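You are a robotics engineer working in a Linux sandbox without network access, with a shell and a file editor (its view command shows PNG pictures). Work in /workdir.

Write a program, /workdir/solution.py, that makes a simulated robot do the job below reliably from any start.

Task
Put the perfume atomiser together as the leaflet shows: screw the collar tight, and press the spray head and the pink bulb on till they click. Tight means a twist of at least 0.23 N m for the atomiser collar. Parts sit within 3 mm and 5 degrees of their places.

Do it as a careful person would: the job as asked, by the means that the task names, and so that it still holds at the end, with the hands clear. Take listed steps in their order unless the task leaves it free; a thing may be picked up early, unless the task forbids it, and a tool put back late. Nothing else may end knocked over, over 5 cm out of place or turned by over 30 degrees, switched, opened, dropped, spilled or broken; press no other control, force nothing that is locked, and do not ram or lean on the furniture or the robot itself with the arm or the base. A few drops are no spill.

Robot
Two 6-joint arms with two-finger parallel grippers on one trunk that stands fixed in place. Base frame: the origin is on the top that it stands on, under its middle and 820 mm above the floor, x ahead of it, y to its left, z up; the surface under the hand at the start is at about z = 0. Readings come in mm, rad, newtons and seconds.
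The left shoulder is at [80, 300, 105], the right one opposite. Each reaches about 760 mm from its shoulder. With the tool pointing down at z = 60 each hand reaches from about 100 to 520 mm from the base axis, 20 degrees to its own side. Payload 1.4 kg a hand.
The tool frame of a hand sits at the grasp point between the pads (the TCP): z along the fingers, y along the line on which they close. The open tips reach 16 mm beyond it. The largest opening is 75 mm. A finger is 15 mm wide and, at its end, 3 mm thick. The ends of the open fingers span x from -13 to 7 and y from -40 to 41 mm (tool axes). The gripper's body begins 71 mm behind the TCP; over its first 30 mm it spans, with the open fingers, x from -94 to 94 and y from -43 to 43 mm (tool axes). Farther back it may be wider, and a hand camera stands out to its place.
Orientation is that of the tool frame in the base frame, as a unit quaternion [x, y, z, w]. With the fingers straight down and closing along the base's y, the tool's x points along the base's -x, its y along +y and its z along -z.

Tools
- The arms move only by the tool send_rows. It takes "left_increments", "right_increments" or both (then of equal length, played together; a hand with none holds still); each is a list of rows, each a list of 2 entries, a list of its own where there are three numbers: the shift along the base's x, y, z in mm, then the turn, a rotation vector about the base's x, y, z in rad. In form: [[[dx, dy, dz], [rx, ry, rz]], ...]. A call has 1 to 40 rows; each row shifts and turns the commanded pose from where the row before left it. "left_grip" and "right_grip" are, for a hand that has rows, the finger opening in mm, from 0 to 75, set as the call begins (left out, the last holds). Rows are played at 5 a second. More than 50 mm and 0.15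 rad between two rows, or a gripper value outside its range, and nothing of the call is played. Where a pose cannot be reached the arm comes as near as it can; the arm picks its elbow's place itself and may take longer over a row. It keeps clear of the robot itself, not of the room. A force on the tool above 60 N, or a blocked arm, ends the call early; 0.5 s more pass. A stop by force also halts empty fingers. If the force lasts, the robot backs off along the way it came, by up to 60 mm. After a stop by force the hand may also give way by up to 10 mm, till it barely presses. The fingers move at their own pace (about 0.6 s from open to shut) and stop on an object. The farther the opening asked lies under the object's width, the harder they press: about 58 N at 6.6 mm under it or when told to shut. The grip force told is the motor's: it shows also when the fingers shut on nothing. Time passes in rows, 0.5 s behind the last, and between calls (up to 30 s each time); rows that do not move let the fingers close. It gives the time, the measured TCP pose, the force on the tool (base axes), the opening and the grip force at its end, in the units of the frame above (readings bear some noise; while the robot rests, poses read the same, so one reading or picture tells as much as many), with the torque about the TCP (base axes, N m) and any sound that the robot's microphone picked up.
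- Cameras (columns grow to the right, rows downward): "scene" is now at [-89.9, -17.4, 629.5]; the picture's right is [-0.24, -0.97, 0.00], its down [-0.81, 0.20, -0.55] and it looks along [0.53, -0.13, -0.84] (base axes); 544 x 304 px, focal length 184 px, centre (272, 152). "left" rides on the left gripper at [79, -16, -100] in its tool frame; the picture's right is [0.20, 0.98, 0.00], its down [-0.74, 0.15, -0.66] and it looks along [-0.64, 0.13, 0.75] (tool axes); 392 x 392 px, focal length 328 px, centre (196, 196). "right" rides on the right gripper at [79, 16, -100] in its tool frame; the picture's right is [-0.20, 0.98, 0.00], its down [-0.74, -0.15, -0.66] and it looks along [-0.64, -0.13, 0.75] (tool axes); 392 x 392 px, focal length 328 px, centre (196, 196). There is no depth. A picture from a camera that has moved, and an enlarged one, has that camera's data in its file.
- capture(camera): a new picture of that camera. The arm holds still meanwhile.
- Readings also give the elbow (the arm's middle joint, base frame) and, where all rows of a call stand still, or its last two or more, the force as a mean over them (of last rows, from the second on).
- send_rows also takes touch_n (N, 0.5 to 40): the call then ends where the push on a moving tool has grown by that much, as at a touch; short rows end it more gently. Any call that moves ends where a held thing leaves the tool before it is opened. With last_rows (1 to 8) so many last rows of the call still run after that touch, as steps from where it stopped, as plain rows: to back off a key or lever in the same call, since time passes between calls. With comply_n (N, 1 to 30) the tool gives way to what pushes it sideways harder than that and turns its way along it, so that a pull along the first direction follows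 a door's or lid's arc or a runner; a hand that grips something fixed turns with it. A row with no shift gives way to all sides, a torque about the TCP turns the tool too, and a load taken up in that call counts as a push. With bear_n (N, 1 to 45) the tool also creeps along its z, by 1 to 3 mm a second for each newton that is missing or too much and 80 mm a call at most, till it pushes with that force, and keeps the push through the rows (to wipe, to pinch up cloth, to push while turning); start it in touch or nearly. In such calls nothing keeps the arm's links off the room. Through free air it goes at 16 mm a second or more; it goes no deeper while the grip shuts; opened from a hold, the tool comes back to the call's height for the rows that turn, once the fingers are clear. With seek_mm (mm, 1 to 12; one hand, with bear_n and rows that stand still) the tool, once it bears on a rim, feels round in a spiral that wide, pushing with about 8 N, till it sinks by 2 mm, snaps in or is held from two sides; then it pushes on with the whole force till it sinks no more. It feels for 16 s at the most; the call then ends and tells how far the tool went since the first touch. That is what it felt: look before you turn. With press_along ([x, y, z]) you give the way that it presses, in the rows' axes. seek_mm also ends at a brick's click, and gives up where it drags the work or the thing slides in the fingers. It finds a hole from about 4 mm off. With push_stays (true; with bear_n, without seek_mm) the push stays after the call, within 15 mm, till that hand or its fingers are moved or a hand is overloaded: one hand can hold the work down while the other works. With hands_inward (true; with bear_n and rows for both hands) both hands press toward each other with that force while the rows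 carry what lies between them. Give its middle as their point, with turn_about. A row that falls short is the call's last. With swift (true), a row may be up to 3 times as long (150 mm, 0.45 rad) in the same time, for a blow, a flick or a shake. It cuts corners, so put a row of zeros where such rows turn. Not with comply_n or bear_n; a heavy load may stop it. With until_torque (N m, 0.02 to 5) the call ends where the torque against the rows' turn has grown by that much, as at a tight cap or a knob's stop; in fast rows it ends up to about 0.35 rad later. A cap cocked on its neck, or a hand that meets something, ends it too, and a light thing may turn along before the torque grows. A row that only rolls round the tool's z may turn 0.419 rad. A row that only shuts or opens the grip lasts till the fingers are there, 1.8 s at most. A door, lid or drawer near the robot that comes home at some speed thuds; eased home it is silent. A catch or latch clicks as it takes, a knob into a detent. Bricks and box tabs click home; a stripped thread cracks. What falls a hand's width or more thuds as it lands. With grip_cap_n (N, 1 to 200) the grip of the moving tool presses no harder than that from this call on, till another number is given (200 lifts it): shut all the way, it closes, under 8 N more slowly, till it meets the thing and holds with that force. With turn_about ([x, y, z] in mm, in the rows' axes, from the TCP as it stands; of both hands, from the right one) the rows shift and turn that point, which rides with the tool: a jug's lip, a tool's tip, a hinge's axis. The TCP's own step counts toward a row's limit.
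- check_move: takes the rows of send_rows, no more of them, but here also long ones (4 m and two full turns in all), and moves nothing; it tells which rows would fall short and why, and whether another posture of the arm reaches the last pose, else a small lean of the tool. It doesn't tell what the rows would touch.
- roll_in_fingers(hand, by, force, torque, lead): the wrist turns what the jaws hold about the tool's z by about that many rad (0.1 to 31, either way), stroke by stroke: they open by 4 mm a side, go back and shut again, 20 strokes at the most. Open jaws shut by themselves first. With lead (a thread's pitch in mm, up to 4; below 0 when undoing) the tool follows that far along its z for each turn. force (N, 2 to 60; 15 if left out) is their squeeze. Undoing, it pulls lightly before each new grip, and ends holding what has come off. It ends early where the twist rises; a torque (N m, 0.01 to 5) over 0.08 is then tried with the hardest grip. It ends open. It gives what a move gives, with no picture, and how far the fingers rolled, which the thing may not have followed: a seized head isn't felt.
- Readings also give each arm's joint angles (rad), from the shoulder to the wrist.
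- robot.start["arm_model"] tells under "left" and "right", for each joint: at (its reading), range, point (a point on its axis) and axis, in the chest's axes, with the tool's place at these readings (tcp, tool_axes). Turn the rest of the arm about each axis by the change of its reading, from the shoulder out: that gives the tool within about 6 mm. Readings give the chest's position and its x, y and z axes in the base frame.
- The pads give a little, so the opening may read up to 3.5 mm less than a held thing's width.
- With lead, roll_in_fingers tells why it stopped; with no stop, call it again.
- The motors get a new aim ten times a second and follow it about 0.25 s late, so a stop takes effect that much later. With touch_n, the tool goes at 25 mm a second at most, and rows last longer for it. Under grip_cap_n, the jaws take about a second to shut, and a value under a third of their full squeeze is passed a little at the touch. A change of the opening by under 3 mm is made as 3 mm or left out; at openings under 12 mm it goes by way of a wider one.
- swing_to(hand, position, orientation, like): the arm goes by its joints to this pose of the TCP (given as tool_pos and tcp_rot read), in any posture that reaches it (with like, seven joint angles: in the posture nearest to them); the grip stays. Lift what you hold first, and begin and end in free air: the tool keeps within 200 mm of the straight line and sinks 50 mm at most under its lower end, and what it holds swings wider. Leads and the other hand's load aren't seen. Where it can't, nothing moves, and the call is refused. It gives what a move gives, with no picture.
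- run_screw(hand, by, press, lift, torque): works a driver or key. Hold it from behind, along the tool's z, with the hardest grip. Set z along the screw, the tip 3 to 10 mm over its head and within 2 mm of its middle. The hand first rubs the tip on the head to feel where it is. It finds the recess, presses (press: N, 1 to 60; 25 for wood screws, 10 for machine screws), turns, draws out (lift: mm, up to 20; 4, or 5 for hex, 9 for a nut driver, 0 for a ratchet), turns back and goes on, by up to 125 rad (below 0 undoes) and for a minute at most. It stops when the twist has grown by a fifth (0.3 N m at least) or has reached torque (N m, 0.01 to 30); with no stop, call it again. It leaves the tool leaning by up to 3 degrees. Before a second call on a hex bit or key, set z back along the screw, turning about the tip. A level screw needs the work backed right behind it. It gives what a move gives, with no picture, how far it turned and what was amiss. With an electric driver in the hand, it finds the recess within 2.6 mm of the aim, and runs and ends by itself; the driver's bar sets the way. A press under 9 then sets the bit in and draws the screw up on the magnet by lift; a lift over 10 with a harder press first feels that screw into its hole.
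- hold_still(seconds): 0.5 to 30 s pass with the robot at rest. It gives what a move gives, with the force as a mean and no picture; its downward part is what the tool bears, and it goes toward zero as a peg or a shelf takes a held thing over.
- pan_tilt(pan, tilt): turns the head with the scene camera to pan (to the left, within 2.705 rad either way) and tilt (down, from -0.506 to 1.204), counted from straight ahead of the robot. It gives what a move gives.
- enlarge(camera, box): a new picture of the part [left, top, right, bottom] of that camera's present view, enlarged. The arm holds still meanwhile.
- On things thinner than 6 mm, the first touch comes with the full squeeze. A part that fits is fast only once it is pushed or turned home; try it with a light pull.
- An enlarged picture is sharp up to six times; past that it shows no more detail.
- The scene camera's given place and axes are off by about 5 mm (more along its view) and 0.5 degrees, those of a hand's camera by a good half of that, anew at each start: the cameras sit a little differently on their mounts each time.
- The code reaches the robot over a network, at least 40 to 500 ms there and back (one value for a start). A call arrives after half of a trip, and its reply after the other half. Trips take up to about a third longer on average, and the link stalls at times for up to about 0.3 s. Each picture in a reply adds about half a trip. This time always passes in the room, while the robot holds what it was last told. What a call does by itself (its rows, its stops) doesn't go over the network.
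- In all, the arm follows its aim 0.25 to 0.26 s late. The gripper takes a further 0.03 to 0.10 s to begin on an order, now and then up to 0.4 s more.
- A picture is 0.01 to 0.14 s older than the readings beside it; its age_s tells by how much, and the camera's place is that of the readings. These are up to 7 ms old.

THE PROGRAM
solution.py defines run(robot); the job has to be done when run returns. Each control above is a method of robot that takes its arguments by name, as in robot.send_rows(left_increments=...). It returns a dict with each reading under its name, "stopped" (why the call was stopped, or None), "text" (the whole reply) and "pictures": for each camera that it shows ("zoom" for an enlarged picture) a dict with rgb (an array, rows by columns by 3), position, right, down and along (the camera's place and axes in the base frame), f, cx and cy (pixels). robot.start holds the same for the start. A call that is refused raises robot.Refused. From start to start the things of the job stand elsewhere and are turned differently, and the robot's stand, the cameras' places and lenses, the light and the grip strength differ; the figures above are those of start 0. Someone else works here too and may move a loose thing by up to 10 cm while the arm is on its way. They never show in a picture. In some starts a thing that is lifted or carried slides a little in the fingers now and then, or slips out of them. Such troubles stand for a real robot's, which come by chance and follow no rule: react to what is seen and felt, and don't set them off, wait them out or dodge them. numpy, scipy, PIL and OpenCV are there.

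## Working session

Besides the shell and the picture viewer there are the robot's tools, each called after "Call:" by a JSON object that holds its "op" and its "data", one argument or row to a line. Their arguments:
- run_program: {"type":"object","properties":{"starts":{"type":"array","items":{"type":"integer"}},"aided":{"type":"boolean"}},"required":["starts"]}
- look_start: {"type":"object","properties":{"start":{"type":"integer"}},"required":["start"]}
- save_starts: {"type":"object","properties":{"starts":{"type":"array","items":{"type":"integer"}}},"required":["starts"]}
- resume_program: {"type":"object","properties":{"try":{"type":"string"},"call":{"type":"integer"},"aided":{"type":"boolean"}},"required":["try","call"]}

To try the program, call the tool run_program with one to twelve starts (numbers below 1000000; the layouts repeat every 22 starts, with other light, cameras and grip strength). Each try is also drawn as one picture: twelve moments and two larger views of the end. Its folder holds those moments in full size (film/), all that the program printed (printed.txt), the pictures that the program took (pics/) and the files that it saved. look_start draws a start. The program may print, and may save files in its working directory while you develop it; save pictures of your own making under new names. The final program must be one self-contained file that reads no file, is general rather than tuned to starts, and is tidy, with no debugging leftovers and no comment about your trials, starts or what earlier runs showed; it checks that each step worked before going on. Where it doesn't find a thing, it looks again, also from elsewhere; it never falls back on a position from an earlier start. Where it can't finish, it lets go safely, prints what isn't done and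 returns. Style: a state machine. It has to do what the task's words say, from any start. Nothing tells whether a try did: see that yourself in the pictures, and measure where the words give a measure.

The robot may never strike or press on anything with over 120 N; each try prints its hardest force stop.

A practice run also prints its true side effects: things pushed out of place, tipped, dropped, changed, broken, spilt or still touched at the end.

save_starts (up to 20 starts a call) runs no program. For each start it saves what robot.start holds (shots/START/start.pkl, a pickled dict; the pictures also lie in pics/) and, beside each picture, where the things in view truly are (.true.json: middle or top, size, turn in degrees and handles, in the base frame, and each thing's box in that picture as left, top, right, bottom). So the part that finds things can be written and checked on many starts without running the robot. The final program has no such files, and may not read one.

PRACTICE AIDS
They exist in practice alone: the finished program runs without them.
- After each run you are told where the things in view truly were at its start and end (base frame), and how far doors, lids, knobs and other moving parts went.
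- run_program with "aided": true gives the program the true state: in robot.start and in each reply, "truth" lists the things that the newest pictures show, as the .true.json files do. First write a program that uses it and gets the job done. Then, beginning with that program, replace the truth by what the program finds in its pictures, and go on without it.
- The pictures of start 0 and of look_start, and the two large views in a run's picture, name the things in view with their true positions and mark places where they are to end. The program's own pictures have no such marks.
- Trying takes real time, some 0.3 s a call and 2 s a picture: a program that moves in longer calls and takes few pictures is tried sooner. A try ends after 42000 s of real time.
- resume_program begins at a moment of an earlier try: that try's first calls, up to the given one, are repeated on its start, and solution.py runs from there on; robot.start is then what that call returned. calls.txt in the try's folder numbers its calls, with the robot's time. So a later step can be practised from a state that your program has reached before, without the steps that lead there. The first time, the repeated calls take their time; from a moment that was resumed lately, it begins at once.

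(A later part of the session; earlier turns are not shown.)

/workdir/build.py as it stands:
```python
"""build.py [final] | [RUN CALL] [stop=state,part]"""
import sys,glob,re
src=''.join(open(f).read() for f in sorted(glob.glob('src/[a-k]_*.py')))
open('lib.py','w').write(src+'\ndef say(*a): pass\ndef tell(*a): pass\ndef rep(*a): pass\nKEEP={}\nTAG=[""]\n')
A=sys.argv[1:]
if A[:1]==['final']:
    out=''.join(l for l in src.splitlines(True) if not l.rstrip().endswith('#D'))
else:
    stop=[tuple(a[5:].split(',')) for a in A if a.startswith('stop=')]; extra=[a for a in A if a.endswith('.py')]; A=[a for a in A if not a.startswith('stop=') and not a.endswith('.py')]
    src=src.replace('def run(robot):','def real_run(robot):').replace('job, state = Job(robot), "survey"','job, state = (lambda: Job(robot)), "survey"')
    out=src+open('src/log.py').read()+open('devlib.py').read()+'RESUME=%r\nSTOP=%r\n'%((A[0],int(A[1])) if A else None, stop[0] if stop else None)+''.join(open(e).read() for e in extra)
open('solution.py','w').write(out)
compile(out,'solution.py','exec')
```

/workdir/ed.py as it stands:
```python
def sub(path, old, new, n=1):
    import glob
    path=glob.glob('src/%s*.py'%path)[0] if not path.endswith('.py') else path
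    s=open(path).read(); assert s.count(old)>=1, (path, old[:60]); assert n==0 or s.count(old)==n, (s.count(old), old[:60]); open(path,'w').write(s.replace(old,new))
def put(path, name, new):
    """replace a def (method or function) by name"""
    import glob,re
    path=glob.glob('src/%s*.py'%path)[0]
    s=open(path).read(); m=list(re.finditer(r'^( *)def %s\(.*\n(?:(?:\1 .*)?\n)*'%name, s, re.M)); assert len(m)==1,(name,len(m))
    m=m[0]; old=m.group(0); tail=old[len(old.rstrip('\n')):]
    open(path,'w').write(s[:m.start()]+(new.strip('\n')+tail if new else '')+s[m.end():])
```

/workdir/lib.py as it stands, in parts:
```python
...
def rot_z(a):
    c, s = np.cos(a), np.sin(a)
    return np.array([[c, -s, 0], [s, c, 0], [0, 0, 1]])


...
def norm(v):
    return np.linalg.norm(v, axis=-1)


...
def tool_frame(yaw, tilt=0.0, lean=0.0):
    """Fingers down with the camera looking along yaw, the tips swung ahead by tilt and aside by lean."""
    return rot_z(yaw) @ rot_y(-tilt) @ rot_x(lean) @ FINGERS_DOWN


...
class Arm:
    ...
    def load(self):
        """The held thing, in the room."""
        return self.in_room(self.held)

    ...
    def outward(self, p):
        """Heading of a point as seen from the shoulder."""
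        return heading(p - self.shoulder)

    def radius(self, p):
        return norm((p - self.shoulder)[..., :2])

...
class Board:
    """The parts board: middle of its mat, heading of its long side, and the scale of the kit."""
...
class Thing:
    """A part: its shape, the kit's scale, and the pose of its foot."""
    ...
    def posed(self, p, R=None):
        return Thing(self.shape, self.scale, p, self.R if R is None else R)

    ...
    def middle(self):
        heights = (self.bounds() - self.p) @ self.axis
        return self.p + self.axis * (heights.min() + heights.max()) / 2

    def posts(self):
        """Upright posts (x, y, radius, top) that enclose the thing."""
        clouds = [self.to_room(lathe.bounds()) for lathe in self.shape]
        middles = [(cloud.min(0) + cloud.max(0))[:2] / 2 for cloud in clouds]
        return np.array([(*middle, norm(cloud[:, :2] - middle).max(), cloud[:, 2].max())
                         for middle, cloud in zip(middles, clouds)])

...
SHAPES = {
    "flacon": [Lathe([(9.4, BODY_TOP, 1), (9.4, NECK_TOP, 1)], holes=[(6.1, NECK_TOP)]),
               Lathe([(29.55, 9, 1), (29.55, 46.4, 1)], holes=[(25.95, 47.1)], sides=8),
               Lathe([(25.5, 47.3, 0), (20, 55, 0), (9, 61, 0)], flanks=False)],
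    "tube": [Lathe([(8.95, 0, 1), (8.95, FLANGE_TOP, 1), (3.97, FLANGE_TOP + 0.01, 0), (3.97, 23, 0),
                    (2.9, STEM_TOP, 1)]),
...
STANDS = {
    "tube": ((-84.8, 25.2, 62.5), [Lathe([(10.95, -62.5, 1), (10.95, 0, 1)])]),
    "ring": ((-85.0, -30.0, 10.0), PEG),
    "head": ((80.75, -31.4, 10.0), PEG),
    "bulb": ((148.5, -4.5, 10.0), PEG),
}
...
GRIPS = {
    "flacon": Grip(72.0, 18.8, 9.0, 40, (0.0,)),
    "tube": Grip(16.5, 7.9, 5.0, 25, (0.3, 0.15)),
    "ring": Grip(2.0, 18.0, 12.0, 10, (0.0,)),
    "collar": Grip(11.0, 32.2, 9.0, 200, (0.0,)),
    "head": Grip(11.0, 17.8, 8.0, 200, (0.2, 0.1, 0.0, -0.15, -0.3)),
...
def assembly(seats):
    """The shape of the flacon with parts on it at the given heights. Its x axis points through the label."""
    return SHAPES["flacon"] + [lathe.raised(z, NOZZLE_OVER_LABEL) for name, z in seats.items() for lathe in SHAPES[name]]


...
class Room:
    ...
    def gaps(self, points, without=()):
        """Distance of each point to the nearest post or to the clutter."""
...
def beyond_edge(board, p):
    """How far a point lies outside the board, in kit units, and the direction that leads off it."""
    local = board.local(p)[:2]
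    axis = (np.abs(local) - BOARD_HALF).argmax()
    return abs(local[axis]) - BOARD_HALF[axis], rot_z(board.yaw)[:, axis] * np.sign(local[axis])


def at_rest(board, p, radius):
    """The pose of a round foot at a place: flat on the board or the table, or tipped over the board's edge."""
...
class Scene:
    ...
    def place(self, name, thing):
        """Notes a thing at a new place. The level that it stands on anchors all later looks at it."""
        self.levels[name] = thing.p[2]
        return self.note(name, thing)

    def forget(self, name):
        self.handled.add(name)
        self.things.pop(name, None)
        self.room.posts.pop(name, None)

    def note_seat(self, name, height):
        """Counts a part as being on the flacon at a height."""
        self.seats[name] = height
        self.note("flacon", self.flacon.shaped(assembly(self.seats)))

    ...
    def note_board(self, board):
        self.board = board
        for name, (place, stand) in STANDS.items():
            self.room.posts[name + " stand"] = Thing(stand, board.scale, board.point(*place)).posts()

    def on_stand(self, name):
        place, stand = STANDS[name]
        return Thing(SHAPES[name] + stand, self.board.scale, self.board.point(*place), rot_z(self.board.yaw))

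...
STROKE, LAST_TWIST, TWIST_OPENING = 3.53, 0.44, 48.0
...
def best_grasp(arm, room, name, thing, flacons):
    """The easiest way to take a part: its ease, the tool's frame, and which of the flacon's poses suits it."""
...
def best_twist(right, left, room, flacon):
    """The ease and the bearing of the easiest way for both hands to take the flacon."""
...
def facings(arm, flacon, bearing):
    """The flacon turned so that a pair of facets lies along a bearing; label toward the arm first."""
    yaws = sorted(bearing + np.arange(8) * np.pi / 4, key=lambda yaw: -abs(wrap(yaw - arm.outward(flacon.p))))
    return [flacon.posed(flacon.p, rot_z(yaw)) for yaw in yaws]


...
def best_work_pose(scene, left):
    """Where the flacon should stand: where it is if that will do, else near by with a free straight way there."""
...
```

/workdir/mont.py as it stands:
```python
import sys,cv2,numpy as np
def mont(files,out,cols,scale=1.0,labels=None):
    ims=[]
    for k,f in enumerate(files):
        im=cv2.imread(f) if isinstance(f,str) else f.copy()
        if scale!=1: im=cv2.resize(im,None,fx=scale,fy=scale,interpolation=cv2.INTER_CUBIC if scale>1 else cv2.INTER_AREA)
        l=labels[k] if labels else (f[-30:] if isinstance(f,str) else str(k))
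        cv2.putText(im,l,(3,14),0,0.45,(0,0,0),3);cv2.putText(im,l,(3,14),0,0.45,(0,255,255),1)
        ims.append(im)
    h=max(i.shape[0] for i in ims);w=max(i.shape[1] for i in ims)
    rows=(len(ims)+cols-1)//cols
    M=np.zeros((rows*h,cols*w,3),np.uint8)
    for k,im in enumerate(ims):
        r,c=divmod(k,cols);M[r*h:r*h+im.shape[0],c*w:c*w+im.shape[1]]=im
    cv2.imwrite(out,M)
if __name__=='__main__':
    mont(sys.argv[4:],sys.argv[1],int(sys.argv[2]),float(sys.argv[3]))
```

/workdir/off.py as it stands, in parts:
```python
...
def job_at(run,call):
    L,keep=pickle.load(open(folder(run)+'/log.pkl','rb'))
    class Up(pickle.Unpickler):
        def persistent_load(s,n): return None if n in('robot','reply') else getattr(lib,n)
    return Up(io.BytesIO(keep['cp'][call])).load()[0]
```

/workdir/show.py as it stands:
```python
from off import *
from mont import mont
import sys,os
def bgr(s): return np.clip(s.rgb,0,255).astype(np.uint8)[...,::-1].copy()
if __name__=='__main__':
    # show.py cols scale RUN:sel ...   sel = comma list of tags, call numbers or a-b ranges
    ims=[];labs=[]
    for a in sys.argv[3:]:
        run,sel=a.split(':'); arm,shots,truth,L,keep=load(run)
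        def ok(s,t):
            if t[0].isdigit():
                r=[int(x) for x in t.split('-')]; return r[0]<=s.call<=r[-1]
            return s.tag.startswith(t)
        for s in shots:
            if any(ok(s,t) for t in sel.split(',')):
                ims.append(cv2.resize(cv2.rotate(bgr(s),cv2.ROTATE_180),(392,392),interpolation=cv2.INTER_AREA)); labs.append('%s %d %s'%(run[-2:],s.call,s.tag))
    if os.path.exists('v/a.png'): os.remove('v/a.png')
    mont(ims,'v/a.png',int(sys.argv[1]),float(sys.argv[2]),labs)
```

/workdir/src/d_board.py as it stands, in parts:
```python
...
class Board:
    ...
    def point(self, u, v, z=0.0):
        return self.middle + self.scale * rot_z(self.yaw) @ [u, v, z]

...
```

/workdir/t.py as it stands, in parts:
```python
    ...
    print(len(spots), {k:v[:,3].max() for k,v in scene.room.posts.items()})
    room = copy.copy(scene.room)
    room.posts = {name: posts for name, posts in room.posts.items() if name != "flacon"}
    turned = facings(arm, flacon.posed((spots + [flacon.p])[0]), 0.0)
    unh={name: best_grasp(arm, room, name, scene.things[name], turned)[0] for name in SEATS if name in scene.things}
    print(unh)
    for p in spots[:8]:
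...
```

```bash
cd /workdir && ls runs/037_start111 runs/046_start243; W=170 ./sy 037_start111 | grep -E "carry|grasp|cal2|inspect"; W=170 ./sy 036_start10 | grep -E "carry|grasp|cal2|inspect"; cat src/e_shape.py
```

```text
runs/037_start111:
calls.txt
film
film.png
log.pkl
pics
printed.txt
say.txt
solution.py

runs/046_start243:
calls.txt
film
film.png
log.pkl
pics
printed.txt
say.txt
solution.py
[32] cal2 [ 324.6 -204.32 -2.49] -89.68 1.002 0.52 [ -0. 8.61 -9.17 -75.26 -47.28 -50.19] [-1.48 -0.41 1.29]
[36] inspect collar [ 392.64 -245.72 -3.24] [-0.31 0.3 -0.75] [ 0. -0. 1.] 0.88
[40] inspect flacon [285.59 -45.23 -2.79] [-0.08 1.05 -0.3 ] [ 0. -0. 1.] 0.82
[40] carry [285.59 -45.23 -2.79] to [327.59 -59.23 -2.49] turn 0 ease 12.00
[56] grasp tube ease 12 z [ 0.25 0.16 -0.96] x [-0.81 -0.51 -0.3 ]
[88] grasp ring ease 1.25 z [ 0. 0. -1.] x [-0.27 0.96 0. ]
[119] grasp collar ease 1.06 z [-0. 0. -1.] x [ 0.51 -0.86 -0. ]
[263] carry [324.26 -55.67 -2.5 ] to [324.26 -55.67 -2.5 ] turn 1.21 ease 12.00
[337] grasp head ease 11.87 z [ 0.19 0.04 -0.98] x [-0.96 -0.21 -0.2 ]
[378] grasp bulb ease 12 z [ 0.29 -0.06 -0.96] x [-0.94 0.19 -0.3 ]
[32] cal2 [ 326.83 -152.21 5.29] -80.29 0.950 0.63 [ 0. 10.57 -18.29 36.9 -34.65 -16.42] [ 0.99 -1.4 -1.58]
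[36] inspect collar [ 353.79 -122.97 5.87] [0.85 1.64 0.58] [ 0. -0. 1.] 0.76
[40] inspect flacon [352.65 20.77 3.98] [ 1.58 -0.79 -1.31] [ 0. -0. 1.] 0.77
[40] carry [352.65 20.77 3.98] to [254.65 -21.23 5.29] turn 0 ease 12.00
[58] grasp tube ease 12 z [ 0.23 0.19 -0.96] x [-0.73 -0.61 -0.3 ]
[88] grasp ring ease 2.56 z [ 0. 0. -1.] x [-1. -0.03 0. ]
[117] grasp collar ease 12 z [-0. 0. -1.] x [ 0.32 -0.95 -0. ]
[137] inspect collar [ 258.34 -167.51 6.45] [1.52 0.6 1.16] [0. 0. 1.] 0.78
[137] grasp collar ease 12 z [-0. -0. -1.] x [-0.83 -0.56 0. ]
[263] carry [257. -24.68 5.62] to [257. -24.68 5.62] turn -2.60 ease 12.00
[283] carry [256.57 -25.85 5.38] to [256.57 -25.85 5.38] turn -0.29 ease 12.00
[344] grasp head ease 10.27 z [ 0.17 0.11 -0.98] x [-0.83 -0.52 -0.2 ]
[375] grasp bulb ease 12 z [ 0.3 0.01 -0.96] x [-0.95 -0.03 -0.3 ]
[395] inspect bulb [ 330.19 -298.59 14.81] [-0.09 1.16 0.02] [ 0. -0. 1.] 0.78
[395] grasp bulb ease 12 z [ 0.29 0. -0.96] x [-0.96 -0. -0.29]


# ------------------------------------------------------------------ shapes

class Lathe:
    """A round or many-sided solid. Each profile row holds radius, height, and whether that rim shows as an edge."""

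    def __init__(self, profile, origin=(0, 0, 0), axes=np.eye(3), holes=(), flanks=True, sides=0):
        self.radii, self.heights, marks = np.array(profile, float).T
        self.rims = [(r, z) for r, z, mark in zip(self.radii, self.heights, marks) if mark] + list(holes)
        self.origin, self.axes, self.flanks, self.sides = np.array(origin, float), axes, flanks and not sides, sides

    def raised(self, height, turn=0.0):
        other = copy.copy(self)
        other.origin, other.axes = rot_z(turn) @ self.origin + UP * height, rot_z(turn) @ self.axes
        return other

    def facing(self, bearings):
        """The headings of the surface's normals at given bearings round the axis."""
        return np.round(bearings * self.sides / (2 * np.pi)) * 2 * np.pi / self.sides if self.sides else bearings

    def bounds(self):
        a = np.arange(0.5, 8) * np.pi / 4
        ring = np.c_[np.cos(a), np.sin(a), 0 * a] / np.cos(a - self.facing(a))[:, None]
        return self.origin + np.vstack([ring * r + UP * z for r, z in zip(self.radii, self.heights)]) @ self.axes.T

    def covers(self, points):
        x, y, z = np.moveaxis((points - self.origin) @ self.axes, -1, 0)
        out = np.hypot(x, y)
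        if self.sides:
            out *= np.cos(np.arctan2(y, x) - self.facing(np.arctan2(y, x)))
        return ((out < np.interp(z, self.heights, self.radii) - 0.12)
                & (z > self.heights[0] + 0.05) & (z < self.heights[-1] - 0.05))

    def edges(self, eye, spacing):
        """Points and directions of the rims and of the outline as seen from the eye."""
        eye = (eye - self.origin) @ self.axes
        points, directions = [np.zeros((0, 3))], [np.zeros((0, 3))]
        for r, z in self.rims:
            a = np.linspace(0, 2 * np.pi, int(6 * min(r, 16) / spacing) + 6, endpoint=False)
            normal = self.facing(a)
            out = r / np.cos(a - normal)
            points.append(np.c_[out * np.cos(a), out * np.sin(a), np.full_like(a, z)])
            directions.append(np.c_[-np.sin(normal), np.cos(normal), 0 * a])
        for r0, r1, z0, z1 in zip(self.radii, self.radii[1:], self.heights, self.heights[1:]):
            if not self.flanks or z1 - z0 < 0.5:
                continue
            cosine = (r0 + (r1 - r0) * (eye[2] - z0) / (z1 - z0)) / max(norm(eye[:2]), 1e-6)
            count = int(np.hypot(r1 - r0, z1 - z0) / spacing + 0.7)
            for a in heading(eye) + np.arccos(np.clip(cosine, -1, 1)) * np.array([1, -1]) if abs(cosine) < 1 else ():
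                start, end = rot_z(a) @ [r0, 0, z0], rot_z(a) @ [r1, 0, z1]
                points.append(start + (end - start) * (np.arange(count)[:, None] + 0.5) / max(count, 1))
                directions.append(np.tile(unit(end - start), (count, 1)))
        return self.origin + np.vstack(points) @ self.axes.T, np.vstack(directions) @ self.axes.T


class Thing:
    """A part: its shape, the kit's scale, and the pose of its foot."""

    def __init__(self, shape, scale, p, R=np.eye(3)):
        self.shape, self.scale, self.p, self.R = shape, scale, np.array(p, float), R

    @property
    def axis(self):
        return self.R[:, 2]

    def point(self, height):
        return self.p + self.axis * height * self.scale

    def posed(self, p, R=None):
        return Thing(self.shape, self.scale, p, self.R if R is None else R)

    def shaped(self, shape):
        return Thing(shape, self.scale, self.p, self.R)

    def section(self, low, high=np.inf):
        """The pieces of the thing whose tops lie between two heights."""
        return self.shaped([lathe for lathe in self.shape if low < lathe.bounds()[:, 2].max() < high])

    def changed(self, step):
        return self.posed(self.p + step[:3], rot(step[3:]) @ self.R)

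    def swung(self, pivot, vector):
        turn = rot(vector)
        return self.posed(pivot + turn @ (self.p - pivot), turn @ self.R)

    def leeway(self, shift, turn=0.0, axes=np.eye(3), about=None):
        """The steps of one standard deviation each by which the pose may be off, as columns."""
        lever = np.zeros(3) if about is None else self.p - about
        shifts, turns = axes * np.maximum(shift, 1e-3), axes * np.maximum(turn, 1e-5)
        return np.block([[shifts, np.cross(turns.T, lever).T], [np.zeros((3, 3)), turns]])

    def to_room(self, points):
        return self.p + self.scale * points @ self.R.T

    def bounds(self, lowest=-np.inf):
        """Points round the thing, from a level over its foot upward."""
        points = self.to_room(np.vstack([lathe.bounds() for lathe in self.shape]))
        return points[points[:, 2] >= self.p[2] + lowest * self.scale]

    @property
    def middle(self):
        heights = (self.bounds() - self.p) @ self.axis
        return self.p + self.axis * (heights.min() + heights.max()) / 2

    def posts(self):
        """Upright posts (x, y, radius, top) that enclose the thing."""
        clouds = [self.to_room(lathe.bounds()) for lathe in self.shape]
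        middles = [(cloud.min(0) + cloud.max(0))[:2] / 2 for cloud in clouds]
        return np.array([(*middle, norm(cloud[:, :2] - middle).max(), cloud[:, 2].max())
                         for middle, cloud in zip(middles, clouds)])

    def hides(self, points, eye):
        """Which points of the room this thing hides from the eye."""
        points, eye = (points - self.p) @ self.R / self.scale, (eye - self.p) @ self.R / self.scale
        way = points[:, None] + unit(eye - points)[:, None] * np.geomspace(0.4, 90, 40)[:, None]
        return np.any([lathe.covers(way).any(1) for lathe in self.shape], axis=0)

    def edges(self, shot, others=(), spacing=0.8):
        """Points and directions, in the room, of the edges that show in a picture."""
        eye = (shot.place - self.p) @ self.R / self.scale
        pieces = [lathe.edges(eye, max(spacing, 2.5 / shot.pixels_per_mm(self.p))) for lathe in self.shape]
        points = self.to_room(np.vstack([piece[0] for piece in pieces]))
        directions = np.vstack([piece[1] for piece in pieces]) @ self.R.T
        pixels = shot.project(points)
        shows = (pixels.min(1) > 3) & ((shot.size - pixels).min(1) > 3) & ~shot.behind_fingers(points)
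        for thing in (self, *others):
            shows[shows] = ~thing.hides(points[shows], shot.place)
        return points[shows], directions[shows]


# ------------------------------------------------------------ edge matching

def gradients(shot, sigma):
    """The picture's structure as three channels (xx, xy, yy), with strong edges levelled off."""
    if sigma not in shot.cache:
        image = blur(np.log(shot.rgb + 20), sigma)
        gx, gy = cv2.Sobel(image, -1, 1, 0) / 8, cv2.Sobel(image, -1, 0, 1) / 8
        tensor = cv2.merge([(gx * gx).sum(2), (gx * gy).sum(2), (gy * gy).sum(2)])
        power = tensor[..., 0] + tensor[..., 2]
        shot.cache[sigma] = tensor / (power + (0.035 / sigma) ** 2 + 3 * np.median(power))[..., None]
    return shot.cache[sigma]


def normals_of(shot, points, directions):
    along = unit(shot.project(points + 0.1 * directions) - shot.project(points))
    return np.stack([-along[..., 1], along[..., 0]], -1)


def edge_score(shot, pixels, normals, sigma):
    """How clearly the picture has an edge across each normal: near 1 if so, near 0 or below if not."""
    xx, xy, yy = np.moveaxis(sample(gradients(shot, sigma), pixels), -1, 0)
    nx, ny = normals[..., 0], normals[..., 1]
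    inside = (pixels.min(-1) > 0) & ((shot.size - pixels).min(-1) > 0)
    return ((xx - yy) * (nx * nx - ny * ny) + 4 * xy * nx * ny) * inside


def grid(reach, step, axes=np.eye(3)[:2]):
    """Shifts that fill a disc."""
    steps = np.arange(-int(reach / step), int(reach / step) + 1) * step
    return np.array([[a, b] for a in steps for b in steps if np.hypot(a, b) <= reach]) @ axes


def shift_scores(thing, shots, shifts, step, others=(), doubt=10):
    """How well the thing's edges match the pictures at each shift; doubt counts as that many points not matched."""
    total, count = np.zeros(len(shifts)), doubt
    for shot in shots:
        points, directions = thing.edges(shot, others, 1.5)
        if len(points):
            sigma = max(1.0, round(0.45 * step * shot.pixels_per_mm(thing.p)))
            pixels = shot.project(points + shifts[:, None])
            total += edge_score(shot, pixels, normals_of(shot, points, directions), sigma).sum(1)
            count += len(points)
    return total / count


def best_pose(trials, shots, shifts, step, others=()):
    """Of several turned copies of a thing, the one that matches the pictures best, at its best shift."""
    scores = np.array([shift_scores(trial, shots, shifts, step, others) for trial in trials])
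    which, shift = np.unravel_index(scores.argmax(), scores.shape)
    return trials[which].posed(trials[which].p + shifts[shift])


def best_shift(thing, shots, reach, step=0.4, others=(), axes=np.eye(3)[:2]):
    """The thing shifted to where its edges match the pictures best."""
    return best_pose([thing], shots, grid(reach, step, axes), step, others)


def best_spin(thing, shots, reach, others=()):
    """The thing turned about its axis to where its edges match the pictures best."""
    trials = [thing.posed(thing.p, thing.R @ rot_z(a)) for a in np.linspace(-reach, reach, 2 * int(reach / 0.05) + 1)]
    return max(trials, key=lambda trial: shift_scores(trial, shots, grid(0.8, 0.4), 0.5, others).max())


def edge_offsets(shot, pixels, normals, reach):
    """For each pixel, how far along its normal the most fitting edge lies, and how clear that edge is."""
    if "soft" not in shot.cache:
        shot.cache["soft"] = blur(np.sqrt(shot.rgb + 5), 1.0)
    steps = np.arange(-np.ceil(reach) - 1, np.ceil(reach) + 1.1, 0.5)
    line = pixels[:, None] + steps[:, None] * normals[:, None]
    side = normals[:, None, ::-1] * [1.5, -1.5]
    colours = sum(sample(shot.cache["soft"], line + k * side) for k in (-1, 0, 1)) / 3
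    slope, steps = norm(colours[:, 2:] - colours[:, :-2]), steps[1:-1]
    peak = (slope[:, 1:-1] >= slope[:, :-2]) & (slope[:, 1:-1] > slope[:, 2:])
    clear = slope[:, 1:-1] ** 2 / (slope[:, 1:-1] ** 2 + 0.2 ** 2) * peak
    clear *= np.clip(edge_score(shot, line[:, 2:-2], normals[:, None], 1.0) * 2, 0, 1)
    best = (clear * np.exp(-0.7 * (steps[1:-1] / reach) ** 2)).argmax(1)
    rows = np.arange(len(best))
    before, at, after = slope[rows, best], slope[rows, best + 1], slope[rows, best + 2]
    return steps[best + 1] + 0.25 * (after - before) / np.maximum(2 * at - before - after, 1e-3), clear[rows, best]


def refine(thing, leeway, shots, start, others=()):
    """Fits the pose of a thing to the edges in pictures. Returns it with the share of its edges that were found."""
    now = start
    belief = np.linalg.inv(leeway @ leeway.T)
    for reach in (1.2, 0.9, 0.6, 0.5, 0.4, 0.4):
        matrix, pull = belief.copy(), belief @ np.r_[thing.p - now.p, rot_vector(thing.R @ now.R.T)]
        found = []
        for shot in shots:
            points, directions = now.edges(shot, others)
            if len(points) < 8:
                continue
            zoom = shot.pixels_per_mm(now.p)
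            pixels, normals = shot.project(points), normals_of(shot, points, directions)
            offsets, clear = edge_offsets(shot, pixels, normals, max(2.0, reach * zoom))
            motions = [e + 0 * points for e in np.eye(3)] + [np.cross(e, points - now.p) for e in np.eye(3)]
            rows = np.array([((shot.project(points + 1e-3 * m) - pixels) * normals).sum(1) for m in motions]).T / 1e-3
            noise = 0.5 + 0.2 * reach * zoom
            trust = clear / (1 + (offsets / noise) ** 2) / noise ** 2 * min(1.0, 25 / len(points))
            matrix += rows.T @ (rows * trust[:, None])
            pull += rows.T @ (offsets * trust)
            found.append(np.mean((clear > 0.3) & (np.abs(offsets) < 0.7 + 0.2 * zoom)))
        now = now.changed(np.linalg.solve(matrix, pull))
    return now, float(np.mean(found or [0.0]))


def match(thing, shots, reach, rise=1.0, tilt=0.002, spin=0.0, others=()):
    """Looks for a standing thing round its expected pose. Returns it as found, and the share of its edges seen."""
    start = best_shift(thing, shots, reach, max(0.4, reach / 25), others)
    if spin:
        start = best_shift(best_spin(start, shots, spin, others), shots, 2.5, 0.4, others)
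    return refine(start, start.leeway([4, 4, rise], [tilt, tilt, min(spin, 0.1)]), shots, start, others)
```

```bash
cd /workdir && grep -l "best_work_pose" *.py; grep -A22 "^def work_pose" runs/037_start111/solution.py; grep -n "unhindered = " runs/037_start111/solution.py;  grep -A12 "^def best_grasp" runs/037_start111/solution.py; cat ed.py; cat st6.py | head -40
```

```text
lib.py
solution.py
def work_pose(scene, left, p, need, unhindered):
    """The flacon at a place, turned for the last steps; None if the work left is not that easy there."""
    right, room = scene.arm, copy.copy(scene.room)
    flacon = Thing(assembly({"tube": SEATS["tube"], "collar": SEATS["collar"]}), scene.board.scale, p)
    room.posts = {**room.posts, "flacon": np.vstack([flacon.posts(), [*p[:2], 22, flacon.point(TIPS["bulb"])[2]]])}
    strokes = [(flacon.point(z), tool_frame(right.outward(p) + turn))
               for z, turn in ((134, STROKE / 2), (102, 0.0), (102, -STROKE / 2))]
    if room.ease(right, strokes, GRIPS["collar"].width, ["flacon", "tube", "hands"]) < need:
        return None
    ease, bearing = best_twist(right, left, room, flacon)
    if ease < need:
        return None
    choices = facings(right, flacon, bearing)
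    for name, best in unhindered.items():
        ease, _, chosen = best_grasp(right, room, name, scene.things[name], choices)
        if best > 0 and ease < min(need, best - 1):
            return None
        choices = [chosen] if name == "head" else choices
    return choices[0]


def best_work_pose(scene, left):
    """Where the flacon should stand: where it is if that will do, else near by with a free straight way there."""
1523:    unhindered = {name: best_grasp(arm, room, name, scene.things[name], turned)[0] for name in SEATS if name in scene.things}
def best_grasp(arm, room, name, thing, flacons):
    """The easiest way to take a part: its ease, the tool's frame, and which of the flacon's poses suits it."""
    grip, best = GRIPS[name], (-np.inf, -np.inf, None, None)
    choices = [(abs(turn) + 2 * rank, turn, tilt)
               for rank, tilt in enumerate(grip.tilts) for turn in np.arange(-1.95, 2, 0.15)]
    for cost, turn, tilt in sorted(choices):
        if 12 - cost < best[0]:
            break
        p, R = grasp_pose(thing, grip, turn_onto(UP, thing.axis) @ tool_frame(arm.outward(thing.p) + turn, tilt))
        ease = room.ease(arm, [(p, R), (p + lift_for(name) * UP, R)], grip.width, [name, name + " stand"])
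        flacon = flacons[0]
        if name == "head" and ease - cost > best[0]:
            eases = [head_ease(arm, room, thing, R, flacon) for flacon in flacons]
def sub(path, old, new, n=1):
    import glob
    path=glob.glob('src/%s*.py'%path)[0] if not path.endswith('.py') else path
    s=open(path).read(); assert s.count(old)>=1, (path, old[:60]); assert n==0 or s.count(old)==n, (s.count(old), old[:60]); open(path,'w').write(s.replace(old,new))
def put(path, name, new):
    """replace a def (method or function) by name"""
    import glob,re
    path=glob.glob('src/%s*.py'%path)[0]
    s=open(path).read(); m=list(re.finditer(r'^( *)def %s\(.*\n(?:(?:\1 .*)?\n)*'%name, s, re.M)); assert len(m)==1,(name,len(m))
    m=m[0]; old=m.group(0); tail=old[len(old.rstrip('\n')):]
    open(path,'w').write(s[:m.start()]+(new.strip('\n')+tail if new else '')+s[m.end():])
from off import *
from mont import mont
from show import bgr
from scipy.optimize import minimize
def octa(r,z,yaw,faces=range(8)):
    P=[];D=[]
    for k in faces:
        R=rot_z(yaw+k*np.pi/4)
        for t in np.linspace(-.36,.36,9): P.append(R@[r,t*r,z]); D.append(R[:,1])
    return np.array(P),np.array(D)
ims=[]
for r in ['012_start5','012_start1']:
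    arm,shots,truth,L,keep=load(r)
    cal=keep['cal']; gain=cal[6]
    sv=[s for s in shots if s.tag=='survey']; views=[(s,mat_borders(s,gain)) for s in sv]
    board,mis=calibrate(arm,Board(cal[3],cal[4],cal[5]),views,[])
    for s in shots: s.locate(arm)
    S=[s for s in shots if s.tag in('flacon',)]; N=[s for s in shots if s.tag in('neck',)]
    sc=board.scale; t=Thing(SHAPES['flacon'],sc,np.r_[keep['places']['flacon'][:2],board.middle[2]])
    f,sh=refine(t,t.leeway([3,3,2],.002),N,best_shift(t,N,12)); print(r,sc,f.p,sh)
    F=[refine(f,f.leeway([1,1,.2],.002),[s],f)[0] for s in S]
    yaw0=np.radians(truth['cut glass flacon']['yaw']-truth['atomiser parts board']['yaw'])+board.yaw
    def score(rad,z,yaw,near=False):
        tot=0
        for s,f in zip(S,F):
            P,D=octa(rad,z,yaw); k=(unit(P*[1,1,0])@unit((s.place-f.p)*[1,1,0]))>(0.5 if near else -.1)
            P=f.p+sc*P[k];D=D[k]
            tot+=edge_score(s,s.project(P),normals_of(s,P,D),1.0).mean()
        return tot/len(S)
    Rs=np.arange(22,33,.25);Zs=np.arange(-2,56,.5)
    M=np.array([[score(a,z,yaw0,z<30) for a in Rs] for z in Zs])
    from scipy.ndimage import maximum_filter
    pk=np.argwhere((M==maximum_filter(M,5))&(M>.25))
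    for i,j in pk:
        x=minimize(lambda x:-score(x[0],x[1],x[2]/30,x[1]<30),[Rs[j],Zs[i],yaw0*30],method='Nelder-Mead',options=dict(initial_simplex=np.array([Rs[j],Zs[i],yaw0*30])+np.r_[np.zeros((1,3)),np.eye(3)*.3]))
        print('  r %.2f z %.2f dyaw %.1f score %.2f'%(x.x[0],x.x[1],np.degrees(x.x[2]/30-yaw0),-x.fun))
    for s,f in zip(S,F):
        R=rot_z(yaw0-np.pi/2); y,z=np.meshgrid(np.arange(-20,20,.125),np.arange(50,-2,-.125))
        P=f.p+sc*np.stack([29.3+0*y,y,z],-1)@R.T
        ims.append(np.clip(sample(s.rgb,s.project(P)),0,255).astype(np.uint8)[...,::-1])
```

```bash
cd /workdir && cat > e1.py <<'E'
from ed import *
put('k_1','work_pose','''
def room_for(scene, name, p):
    """The room as it is when a part is taken: the parts before it are on the flacon, which stands at p."""
    room, fitted = copy.copy(scene.room), dict(list(SEATS.items())[:list(SEATS).index(name)])
    room.posts = {key: posts for key, posts in room.posts.items() if key not in fitted}
    room.posts["flacon"] = Thing(assembly(fitted), scene.board.scale, p).posts()
    return room


def work_pose(scene, left, p, need, unhindered):
    """The flacon at a place, turned for the last steps; None if the work left is not that easy there."""
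    right, flacon = scene.arm, scene.flacon.posed(p, np.eye(3))
    room = room_for(scene, "head", p)
    strokes = [(flacon.point(z), tool_frame(right.outward(p) + turn))
               for z, turn in ((134, STROKE / 2), (102, 0.0), (102, -STROKE / 2))]
    if room.ease(right, strokes, GRIPS["collar"].width, ["flacon", "hands"]) < need:
        return None
    ease, bearing = best_twist(right, left, room, flacon)
    if ease < need:
        return None
    choices = facings(right, flacon, bearing)
    for name, best in unhindered.items():
        ease, _, chosen = best_grasp(right, room_for(scene, name, p), name, scene.things[name], choices)
        if best > 0 and ease < min(need, best - 1):
            return None
        choices = [chosen] if name == "head" else choices
    return choices[0]
''')
sub('k_1','''    room = copy.copy(scene.room)
    room.posts = {name: posts for name, posts in room.posts.items() if name != "flacon"}
    turned = facings(arm, flacon.posed((spots + [flacon.p])[0]), 0.0)
    unhindered = {name: best_grasp(arm, room, name, scene.things[name], turned)[0] for name in SEATS if name in scene.things}
''','''    turned, far_away = facings(arm, flacon.posed((spots + [flacon.p])[0]), 0.0), flacon.p + [1000, 0, 0]
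    unhindered = {name: best_grasp(arm, room_for(scene, name, far_away), name, scene.things[name], turned)[0]
                  for name in SEATS if name in scene.things}
''')
E
python3 e1.py && python3 build.py && cat src/d_board.py | head -60; cat src/i_search.py; python3 -c "
import json;print(json.load(open('shots/1/pics/000_scene.true.json'))[:3])" || ls shots/1 shots/1/pics
```

```text
# ------------------------------------------------------ board and calibration

MAT_HALF = np.array([184.6, 88.85])
BOARD_HALF, BOARD_THICK = np.array([190.0, 95.0]), 8.0


def mat_gain(shots):
    """Colour gains that give the board's blue mat its nominal colour."""
    pixels = np.vstack([blur(s.rgb, 2)[::3, ::3][s.hand_mask()[::3, ::3] == 0] for s in shots]) + 3
    red, green, blue = pixels.T
    pixels = pixels[(red < 150) & (green > 45) & (blue > 0.8 * green) & (green > 0.85 * red)]
    if len(pixels) < 500:
        raise Trouble("the parts board is not in view")
    cold = np.log(pixels[:, 1] * pixels[:, 2] / pixels[:, 0] ** 2)
    return (MAT_COLOUR / np.median(pixels[cold > np.percentile(cold, 70) - 0.2], 0)).astype(np.float32)


def mat_mask(shot, gain):
    """The pixels that have the mat's colour."""
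    if "mat" not in shot.cache:
        red, green, blue = cv2.split(blur(shot.rgb * gain, 0.9) + 3)
        mask = (blue > 1.22 * red) & (blue > 0.95 * green) & (green > 1.08 * red) & (green < 215)
        shot.cache["mat"] = cv2.morphologyEx(mask.astype(np.uint8), cv2.MORPH_OPEN, np.ones((3, 3)))
    return shot.cache["mat"]


def mat_borders(shot, gain):
    """Straight stretches of the mat's border as pairs of pixels, the mat lying to their left in the room."""
    mask = mat_mask(shot, gain) & (1 - shot.hand_mask())
    contours = cv2.findContours(mask, cv2.RETR_EXTERNAL, cv2.CHAIN_APPROX_NONE)[0]
    largest = max([cv2.contourArea(c) for c in contours], default=0)
    if largest < 3000:
        return []
    whole = np.vstack([c[:, 0] for c in contours if cv2.contourArea(c) > 0.15 * largest]) + 0.5
    soft = blur(mask.astype(np.float32), 2.5)
    normals = -unit(sample(cv2.merge([cv2.Sobel(soft, -1, 1, 0), cv2.Sobel(soft, -1, 0, 1)]), whole))
    image = blur(shot.rgb * gain, 0.8)
    beyond = sample(image, whole + 3.5 * normals)
    keep = ((beyond[:, 0] > 1.4 * beyond[:, 2]) & (sample(shot.hand_mask(), whole + 3.5 * normals) == 0)
            & (whole.min(1) > 4) & ((shot.size - whole).min(1) > 4))
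    points, normals = whole[keep], normals[keep]
    steps = np.arange(-3, 4.6, 0.25)
    warmth = sample(image[..., 0] - image[..., 2], points[:, None] + steps[:, None] * normals[:, None])
    rise = np.clip(np.diff(warmth, axis=1), 0, None) ** 3
    points = points + normals * (rise @ (steps[1:] - 0.125) / (rise.sum(1) + 1e-9))[:, None]
    borders = []
    while len(points) > 30:
        best = np.zeros(len(points), bool)
        for i in range(0, len(points), 6):
            middle, normal = points[i], normals[i]
            for band in (2.5, 1.5, 0.8):
                on = (np.abs((points - middle) @ normal) < band) & (normals @ normal > 0.9)
                if on.sum() < 10:
                    break
                middle = points[on].mean(0)
                across = np.linalg.svd(points[on] - middle, full_matrices=False)[2][1]
                normal = across * np.sign(across @ normal)
            if on.sum() > best.sum():


# ------------------------------------------------------------------ search

SEARCH_HALF = BOARD_HALF + [110, 105]

# The ways in which a thing may rest: its tilt, its roll about its own axis, the headings that look unlike each other,
# and the radius of its foot if it can stand tipped over the board's edge.
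Rest = namedtuple("Rest", "tilt roll headings foot")
ALL_ROUND = np.arange(32) * np.pi / 16
RESTS = {
    "flacon": [Rest(0, 0, np.arange(3) * np.pi / 12, 26)],
    "tube": [Rest(1.69, 0, ALL_ROUND, 0), Rest(1.35, 0, ALL_ROUND, 0)],
    "ring": [Rest(0, 0, [0], 9)],
    "collar": [Rest(0, 0, [0], 16), Rest(np.pi / 2, 0, ALL_ROUND[:16:2], 0)],
    "head": [Rest(0, 0, ALL_ROUND[::2], 0)] + [Rest(np.pi / 2, roll, ALL_ROUND[::2], 0) for roll in (0.35, 2.79)],
    "bulb": [Rest(0, 0, [0], 0), Rest(1.24, 0, ALL_ROUND[::2], 0)],
}


def beyond_edge(board, p):
    """How far a point lies outside the board, in kit units, and the direction that leads off it."""
    local = board.local(p)[:2]
    axis = (np.abs(local) - BOARD_HALF).argmax()
    return abs(local[axis]) - BOARD_HALF[axis], rot_z(board.yaw)[:, axis] * np.sign(local[axis])


def at_rest(board, p, radius):
    """The pose of a round foot at a place: flat on the board or the table, or tipped over the board's edge."""
    out, away = beyond_edge(board, p)
    if out <= 0 or out >= radius:
        return np.r_[p[:2], board.middle[2] - (out > 0) * BOARD_THICK * board.scale], np.eye(3)
    tilt = np.arcsin(min(0.6, BOARD_THICK / (radius + out)))
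    return np.r_[p[:2], board.middle[2] - out * np.tan(tilt) * board.scale], rot(np.cross(UP, away) * tilt)


def standing_poses(board, radius, step):
    """Poses with shifts about them that cover all the ways a thing may stand on or near the board."""
    axes = rot_z(board.yaw).T[:2] * board.scale
    span = np.arange(-20, 20, step)
    tile = np.array([[a, b] for a in span for b in span])
    for u in np.arange(20 - SEARCH_HALF[0], SEARCH_HALF[0], 40):
        for v in np.arange(20 - SEARCH_HALF[1], SEARCH_HALF[1], 40):
            out = (np.abs(tile + [u, v]) - BOARD_HALF).max(1)
            for level, there in ((0.0, out < 2), (-BOARD_THICK, out > radius - 2)):
                if there.any():
                    yield board.point(u, v, level), np.eye(3), tile[there] @ axes
    for axis, sign in ((0, 1), (0, -1), (1, 1), (1, -1)) if radius else ():
        strip = tile[np.abs(tile[:, axis]) < radius / 3] @ axes
        for along in np.arange(20 - BOARD_HALF[1 - axis], BOARD_HALF[1 - axis], 38):
            for out in (0.25 * radius, 0.75 * radius):
                local = np.roll([sign * (BOARD_HALF[axis] + out), along], axis)
                yield *at_rest(board, board.point(*local), radius), strip


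def likely_places(shape, board, rest, shots, count=3):
    """The poses of a shape resting in one way that match the pictures best, well apart, each with its score."""
    lying = Thing(shape, board.scale, np.zeros(3), rot_y(rest.tilt) @ rot_z(rest.roll))
    foot = -np.r_[lying.middle[:2], lying.bounds()[:, 2].min() * (rest.tilt > 0)]
    found = []
    for p, R, shifts in standing_poses(board, rest.foot, 2.0):
        middle = p + foot + lying.middle
        showing = [shot for shot in shots if (np.abs(shot.project(middle) / shot.size - 0.5) < 0.5).all()]
        for turn in [R @ rot_z(yaw) for yaw in rest.headings]:
            thing = lying.posed(p + turn @ foot, turn @ lying.R)
            scores = shift_scores(thing, showing, shifts, 2.0, doubt=60)
            found.append((scores.max(), thing.posed(thing.p + shifts[scores.argmax()])))
    best = []
    for score, thing in sorted(found, key=lambda entry: -entry[0]):
        if len(best) < count and all(norm(thing.p - other.p) > 20 for _, other in best):
            say('   candidate', thing.middle, thing.axis, score)  #D
            best.append((score, thing))
    return best


def own_share(name, thing, shots):
    """The share of a thing's edges, without those of its stand, that each picture shows by itself."""
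    count = len(SHAPES[name] if name in STANDS else thing.shape)
    part, stand = thing.shaped(thing.shape[:count]), thing.shaped(thing.shape[count:])
    return np.mean([match(part, [shot], 2, tilt=0.02, others=[stand])[1] for shot in shots])


def aim_nozzle(head, shot, reach):
    """The spray head turned about its axis to where a picture shows its nozzle."""
    body, nozzle = head.shaped(head.shape[:1]), head.shaped(head.shape[1:])

    def score(turn):
        points, directions = nozzle.swung(head.p, head.axis * turn).edges(shot, [body], 0.3)
        scores = edge_score(shot, shot.project(points), normals_of(shot, points, directions), 1.0)
        return scores.sum() / (len(points) + 5) - 0.1 * (turn / reach) ** 2

    return head.swung(head.p, head.axis * max(np.arange(-reach, reach, 0.01), key=score))


def label_scores(flacon, shot):
    """For each facet of the flacon, how clearly a picture shows a line of print on it."""
    y, z = np.meshgrid(np.arange(-11, 11.1, 0.2), np.arange(15, 41.1, 0.2))
    scores = np.zeros(8)
    for k in range(8):
        turn = rot_z(k * np.pi / 4)
        points = flacon.to_room(np.stack([29.6 + 0 * y, y, z], -1) @ turn.T)
        pixels = shot.project(points)
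        facing = (flacon.R @ turn)[:, 0] @ unit((shot.place - points.mean((0, 1))) * [1, 1, 0])
        if facing > 0.7 and np.abs(pixels / shot.size - 0.5).max() < 0.5 and not sample(shot.hand_mask(), pixels).any():
            patch = blur(sample(np.log(shot.rgb.sum(2) + 60), pixels), 1)
            strokes = cv2.blur(np.abs(np.diff(patch, axis=1)), (13, 15))
            rows = np.percentile(strokes[:, 20:-20], 25, axis=1)
            scores[k] = rows[35:-35].max() / (np.percentile(rows, 30) + 0.001)
    return scores
shots/1:
pics
start.pkl

shots/1/pics:
000_left.json
000_left.png
000_left.true.json
000_right.json
000_right.png
000_right.true.json
000_scene.json
000_scene.png
000_scene.true.jsonTraceback (most recent call last):
  File "<string>", line 2, in <module>
    import json;print(json.load(open('shots/1/pics/000_scene.true.json'))[:3])
                      ~~~~~~~~~~~~~~~~~~~~~~~~~~~~~~~~~~~~~~~~~~~~~~~~~~~^^^^
KeyError: slice(None, 3, None)
```

```bash
cd /workdir && head -c 1500 shots/1/pics/000_scene.true.json; grep -n -A22 "^class Board" src/d_board.py
```

```text
{"time_s": 0.0, "things": [{"name": "cut glass flacon", "centre": [269.0, -51.0, 39.0], "size": [59.0, 59.0, 78.0], "yaw": -136.0, "tilt": 0, "foot_top_z": [0.0, 79.0], "box": [319, 150, 335, 171]}, {"name": "atomiser collar", "centre": [374.0, -251.0, 10.0], "size": [32.0, 32.0, 19.0], "yaw": -177.0, "tilt": 0, "foot_top_z": [0.0, 19.0], "box": [335, 147, 342, 153]}, {"name": "atomiser bulb", "centre": [300.0, -358.0, 38.0], "size": [38.0, 38.0, 55.0], "yaw": -90.0, "tilt": 0, "foot_top_z": [10.0, 66.0], "box": [363, 137, 371, 149]}, {"name": "hair dryer switch", "centre": [365.0, 291.0, 40.0], "handles": [[363.0, 291.0, 46.0]], "moves": "turns", "axis": [-0.01, 1.0, 0.0], "pivot": [369.0,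 291.0, 29.0], "now": -0.0, "shut_open": [0.0, 50.0]}, {"name": "hot roller", "centre": [372.0, 348.0, 22.0], "size": [36.0, 36.0, 60.0], "yaw": 90.0, "tilt": 0, "foot_top_z": [-8.0, 52.0], "box": [225, 173, 235, 193]}, {"name": "hair dryer", "centre": [348.0, 258.0, 28.0], "size": [160.0, 163.0, 76.0], "yaw": -90.0, "tilt": 3, "foot_top_z": [-14.0, 70.0], "box": [234, 168, 283, 195]}, {"name": "roller heater lid", "centre": [537.0, 244.0, 94.0], "handles": [[469.0, 244.0, 66.0]], "moves": "turns", "axis": [-0.01, 1.0, 0.0], "pivot": [598.0, 245.0, 63.0], "now": -0.0, "shut_open": [0.0, 95.0], "box": [213, 136, 256, 162]}, {"name": "nail lamp button", "centre": [561.0, -246.0, 101.0], "handles": [[561.0, -246.0, 104.0]], "moves": "slides", "axis": [0.0, 0.0, -1.0], "now": -0.0, "shut_open":73:class Board:
74-    """The parts board: middle of its mat, heading of its long side, and the scale of the kit."""
75-
76-    def __init__(self, middle, yaw, scale):
77-        self.middle, self.yaw, self.scale = np.asarray(middle, float), yaw, scale
78-
79-    def point(self, u, v, z=0.0):
80-        return self.middle + self.scale * rot_z(self.yaw) @ [u, v, z]
81-
82-    def local(self, points):
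83-        return (points - self.middle) @ rot_z(self.yaw) / self.scale
84-
85-    def corners(self):
86-        return np.array([self.point(*(MAT_HALF * s), -0.9) for s in ((1, -1), (1, 1), (-1, 1), (-1, -1))])
87-
88-    def side_of(self, shot, border):
89-        """Index of the corner at which the side that a border belongs to begins, and their angle."""
90-        a, b = shot.on_level(border, self.middle[2])
91-        quarters = (heading(b - a) - self.yaw) / (np.pi / 2) - 1
92-        return int(np.round(quarters)) % 4, abs(quarters - np.round(quarters)) * np.pi / 2
93-
94-
95-def rough_board(shots, gain):
```

```bash
cd /workdir && cat > plan.py <<'E'
# planning check over all layouts (truth based), optional random displacement
from off import *
import json,sys,time
from multiprocessing import Pool
def truths(s):
    T={}
    for c in('scene','right','left'):
        for t in json.load(open('shots/%d/pics/000_%s.true.json'%(s,c)))['things']: T[t['name']]=t
    return T
def case(a):
    s,seed=a; rng=np.random.default_rng(seed*100+s)
    job=job_at('046_start243',40); sc=job.scene; T=truths(s)
    off=np.r_[rng.normal(15,4),rng.normal(0,8),0]
    b=T['atomiser parts board']; board=Board(np.r_[b['centre'][:2],b['foot_top_z'][1]]+off,np.radians(b['yaw']),max(b['size'])/380)
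    sc.room.board=board; sc.note_board(board)
    for n in STANDS: sc.place(n,sc.on_stand(n))
    for n,t,r in(('collar','atomiser collar',16),('flacon','cut glass flacon',26)): sc.room.posts.pop(n)
    for n,t,r in(('collar','atomiser collar',16),('flacon','cut glass flacon',26)):
        p=np.array(T[t]['centre'])+off
        if seed and rng.random()<.6:
            for _ in range(50):
                q=p+rot_z(rng.random()*7)[:,0]*rng.uniform(30,100)
                if sc.room.gaps(np.array([[*q[:2],board.middle[2]]]))[0]>r+8 and beyond_edge(board,q)[0]<max(0,beyond_edge(board,p)[0]): p=q;break
        sc.place(n,Thing(SHAPES[n],board.scale,*at_rest(board,p,r)))
    out='%2d/%d '%(s,seed); t0=time.process_time(); bad=False
    try:
        for n in SEATS:
            g=best_work_pose(sc,job.left)
            if norm(g.p-sc.flacon.p)>1: out+='mv%.0f%s '%(norm(g.p-sc.flacon.p),'T'*int(beyond_edge(board,g.p)[0]>0))
            sc.place('flacon',sc.flacon.posed(g.p,g.R))
            e=best_grasp(sc.arm,sc.room,n,sc.things[n],[sc.flacon])[0]; out+='%s %.1f '%(n[0],e); bad|=e<0
            if e<0: out+='(r%.0f out%.0f) '%(sc.arm.radius(sc.things[n].p),beyond_edge(board,sc.things[n].p)[0])
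            sc.forget(n); sc.note_seat(n,SEATS[n])
    except Trouble as e: out+=str(e); bad=True
    return out+' cpu %.0f'%(time.process_time()-t0),bad
if __name__=='__main__':
    seeds=eval(sys.argv[1])
    with Pool(4) as P:
        R=P.map(case,[(s,k) for k in seeds for s in range(22)])
    for o,bad in R:
        if bad or len(sys.argv)>2: print(o)
    print(sum(b for o,b in R),len(R))
E
nproc; time OMP_NUM_THREADS=1 python3 plan.py "[0]" all
```

```text
2multiprocessing.pool.RemoteTraceback: 
"""
Traceback (most recent call last):
  File "/workdir/plan.py", line 14, in case
    b=T['atomiser parts board']; board=Board(np.r_[b['centre'][:2],b['foot_top_z'][1]]+off,np.radians(b['yaw']),max(b['size'])/380)
      ~^^^^^^^^^^^^^^^^^^^^^^^^
KeyError: 'atomiser parts board'
"""

The above exception was the direct cause of the following exception:

Traceback (most recent call last):
  File "/workdir/plan.py", line 39, in <module>
    R=P.map(case,[(s,k) for k in seeds for s in range(22)])
KeyError: 'atomiser parts board'

real	0m3.200s
user	0m5.497s
sys	0m0.167s
```

```bash
cd /workdir && python3 - <<'E'
from plan import *
for s in range(22):
    T=truths(s)
    print(s,[ (k[:14],T[k]['centre'][:2]) for k in T if 'atomiser' in k or 'flacon' in k or 'spray' in k or 'dip' in k or 'ring' in k])
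E
```

```text
0 [('cut glass flac', [265.0, -125.0]), ('atomiser colla', [275.0, -312.0]), ('spray head', [202.0, -384.0]), ('atomiser bulb', [229.0, -459.0]), ('atomiser leafl', [349.0, 517.0])]
1 [('cut glass flac', [269.0, -51.0]), ('atomiser colla', [374.0, -251.0]), ('atomiser bulb', [300.0, -358.0]), ('atomiser parts', [306.0, -210.0])]
2 [('cut glass flac', [343.0, -34.0]), ('atomiser colla', [254.0, -235.0]), ('atomiser bulb', [351.0, -366.0]), ('atomiser parts', [331.0, -214.0])]
3 [('cut glass flac', [288.0, -25.0]), ('atomiser colla', [227.0, -268.0]), ('spray head', [257.0, -318.0]), ('atomiser bulb', [282.0, -388.0]), ('atomiser parts', [304.0, -244.0])]
4 [('cut glass flac', [291.0, -146.0]), ('atomiser colla', [370.0, 58.0]), ('atomiser bulb', [379.0, -271.0]), ('atomiser parts', [346.0, -116.0])]
5 [('cut glass flac', [285.0, -150.0]), ('dip tube', [335.0, -83.0]), ('atomiser colla', [352.0, 22.0]), ('atomiser bulb', [279.0, -298.0]), ('atomiser parts', [302.0, -160.0])]
6 [('cut glass flac', [258.0, -47.0]), ('atomiser colla', [385.0, -44.0]), ('atomiser bulb', [364.0, -178.0])]
7 [('cut glass flac', [270.0, -40.0]), ('dip tube', [339.0, 59.0]), ('atomiser colla', [393.0, 37.0]), ('atomiser bulb', [349.0, -179.0])]
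8 [('cut glass flac', [361.0, 12.0]), ('atomiser colla', [292.0, -213.0]), ('spray head', [338.0, -262.0]), ('atomiser bulb', [388.0, -321.0]), ('atomiser parts', [357.0, -173.0])]
9 [('cut glass flac', [324.0, -30.0]), ('dip tube', [289.0, 28.0]), ('sealing ring', [233.0, 19.0]), ('atomiser bulb', [296.0, -213.0])]
10 [('cut glass flac', [361.0, 15.0]), ('atomiser colla', [360.0, -129.0]), ('spray head', [310.0, -238.0]), ('atomiser bulb', [351.0, -296.0]), ('atomiser parts', [334.0, -157.0])]
11 [('cut glass flac', [231.0, -71.0]), ('dip tube', [311.0, 4.0]), ('atomiser colla', [365.0, -21.0]), ('spray head', [261.0, -164.0])]
12 [('cut glass flac', [296.0, -175.0]), ('dip tube', [301.0, -76.0]), ('atomiser colla', [231.0, -139.0]), ('spray head', [198.0, -228.0]), ('atomiser bulb', [216.0, -305.0])]
13 [('cut glass flac', [362.0, -81.0]), ('dip tube', [319.0, -18.0]), ('atomiser colla', [323.0, -184.0]), ('spray head', [259.0, -186.0]), ('atomiser bulb', [295.0, -253.0])]
14 [('cut glass flac', [383.0, -100.0]), ('atomiser colla', [370.0, -187.0]), ('spray head', [313.0, -203.0]), ('atomiser bulb', [360.0, -256.0]), ('atomiser parts', [328.0, -121.0])]
15 [('cut glass flac', [331.0, -90.0]), ('atomiser colla', [369.0, 15.0]), ('atomiser bulb', [318.0, -256.0]), ('atomiser parts', [307.0, -111.0])]
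16 [('cut glass flac', [333.0, -180.0]), ('atomiser colla', [339.0, -349.0]), ('atomiser bulb', [228.0, -481.0]), ('atomiser leafl', [417.0, 488.0]), ('atomiser parts', [260.0, -337.0])]
17 [('cut glass flac', [280.0, -99.0]), ('atomiser colla', [270.0, -336.0]), ('atomiser bulb', [233.0, -395.0]), ('atomiser parts', [257.0, -258.0])]
18 [('cut glass flac', [329.0, -49.0]), ('atomiser colla', [252.0, -85.0]), ('atomiser bulb', [316.0, -366.0]), ('atomiser parts', [304.0, -219.0])]
19 [('cut glass flac', [310.0, -28.0]), ('atomiser colla', [386.0, -121.0]), ('atomiser bulb', [327.0, -206.0])]
20 [('cut glass flac', [316.0, -45.0]), ('atomiser colla', [353.0, -256.0]), ('atomiser bulb', [282.0, -356.0]), ('atomiser parts', [302.0, -216.0])]
21 [('cut glass flac', [345.0, -168.0]), ('atomiser colla', [226.0, -69.0]), ('atomiser bulb', [267.0, -280.0])]
```

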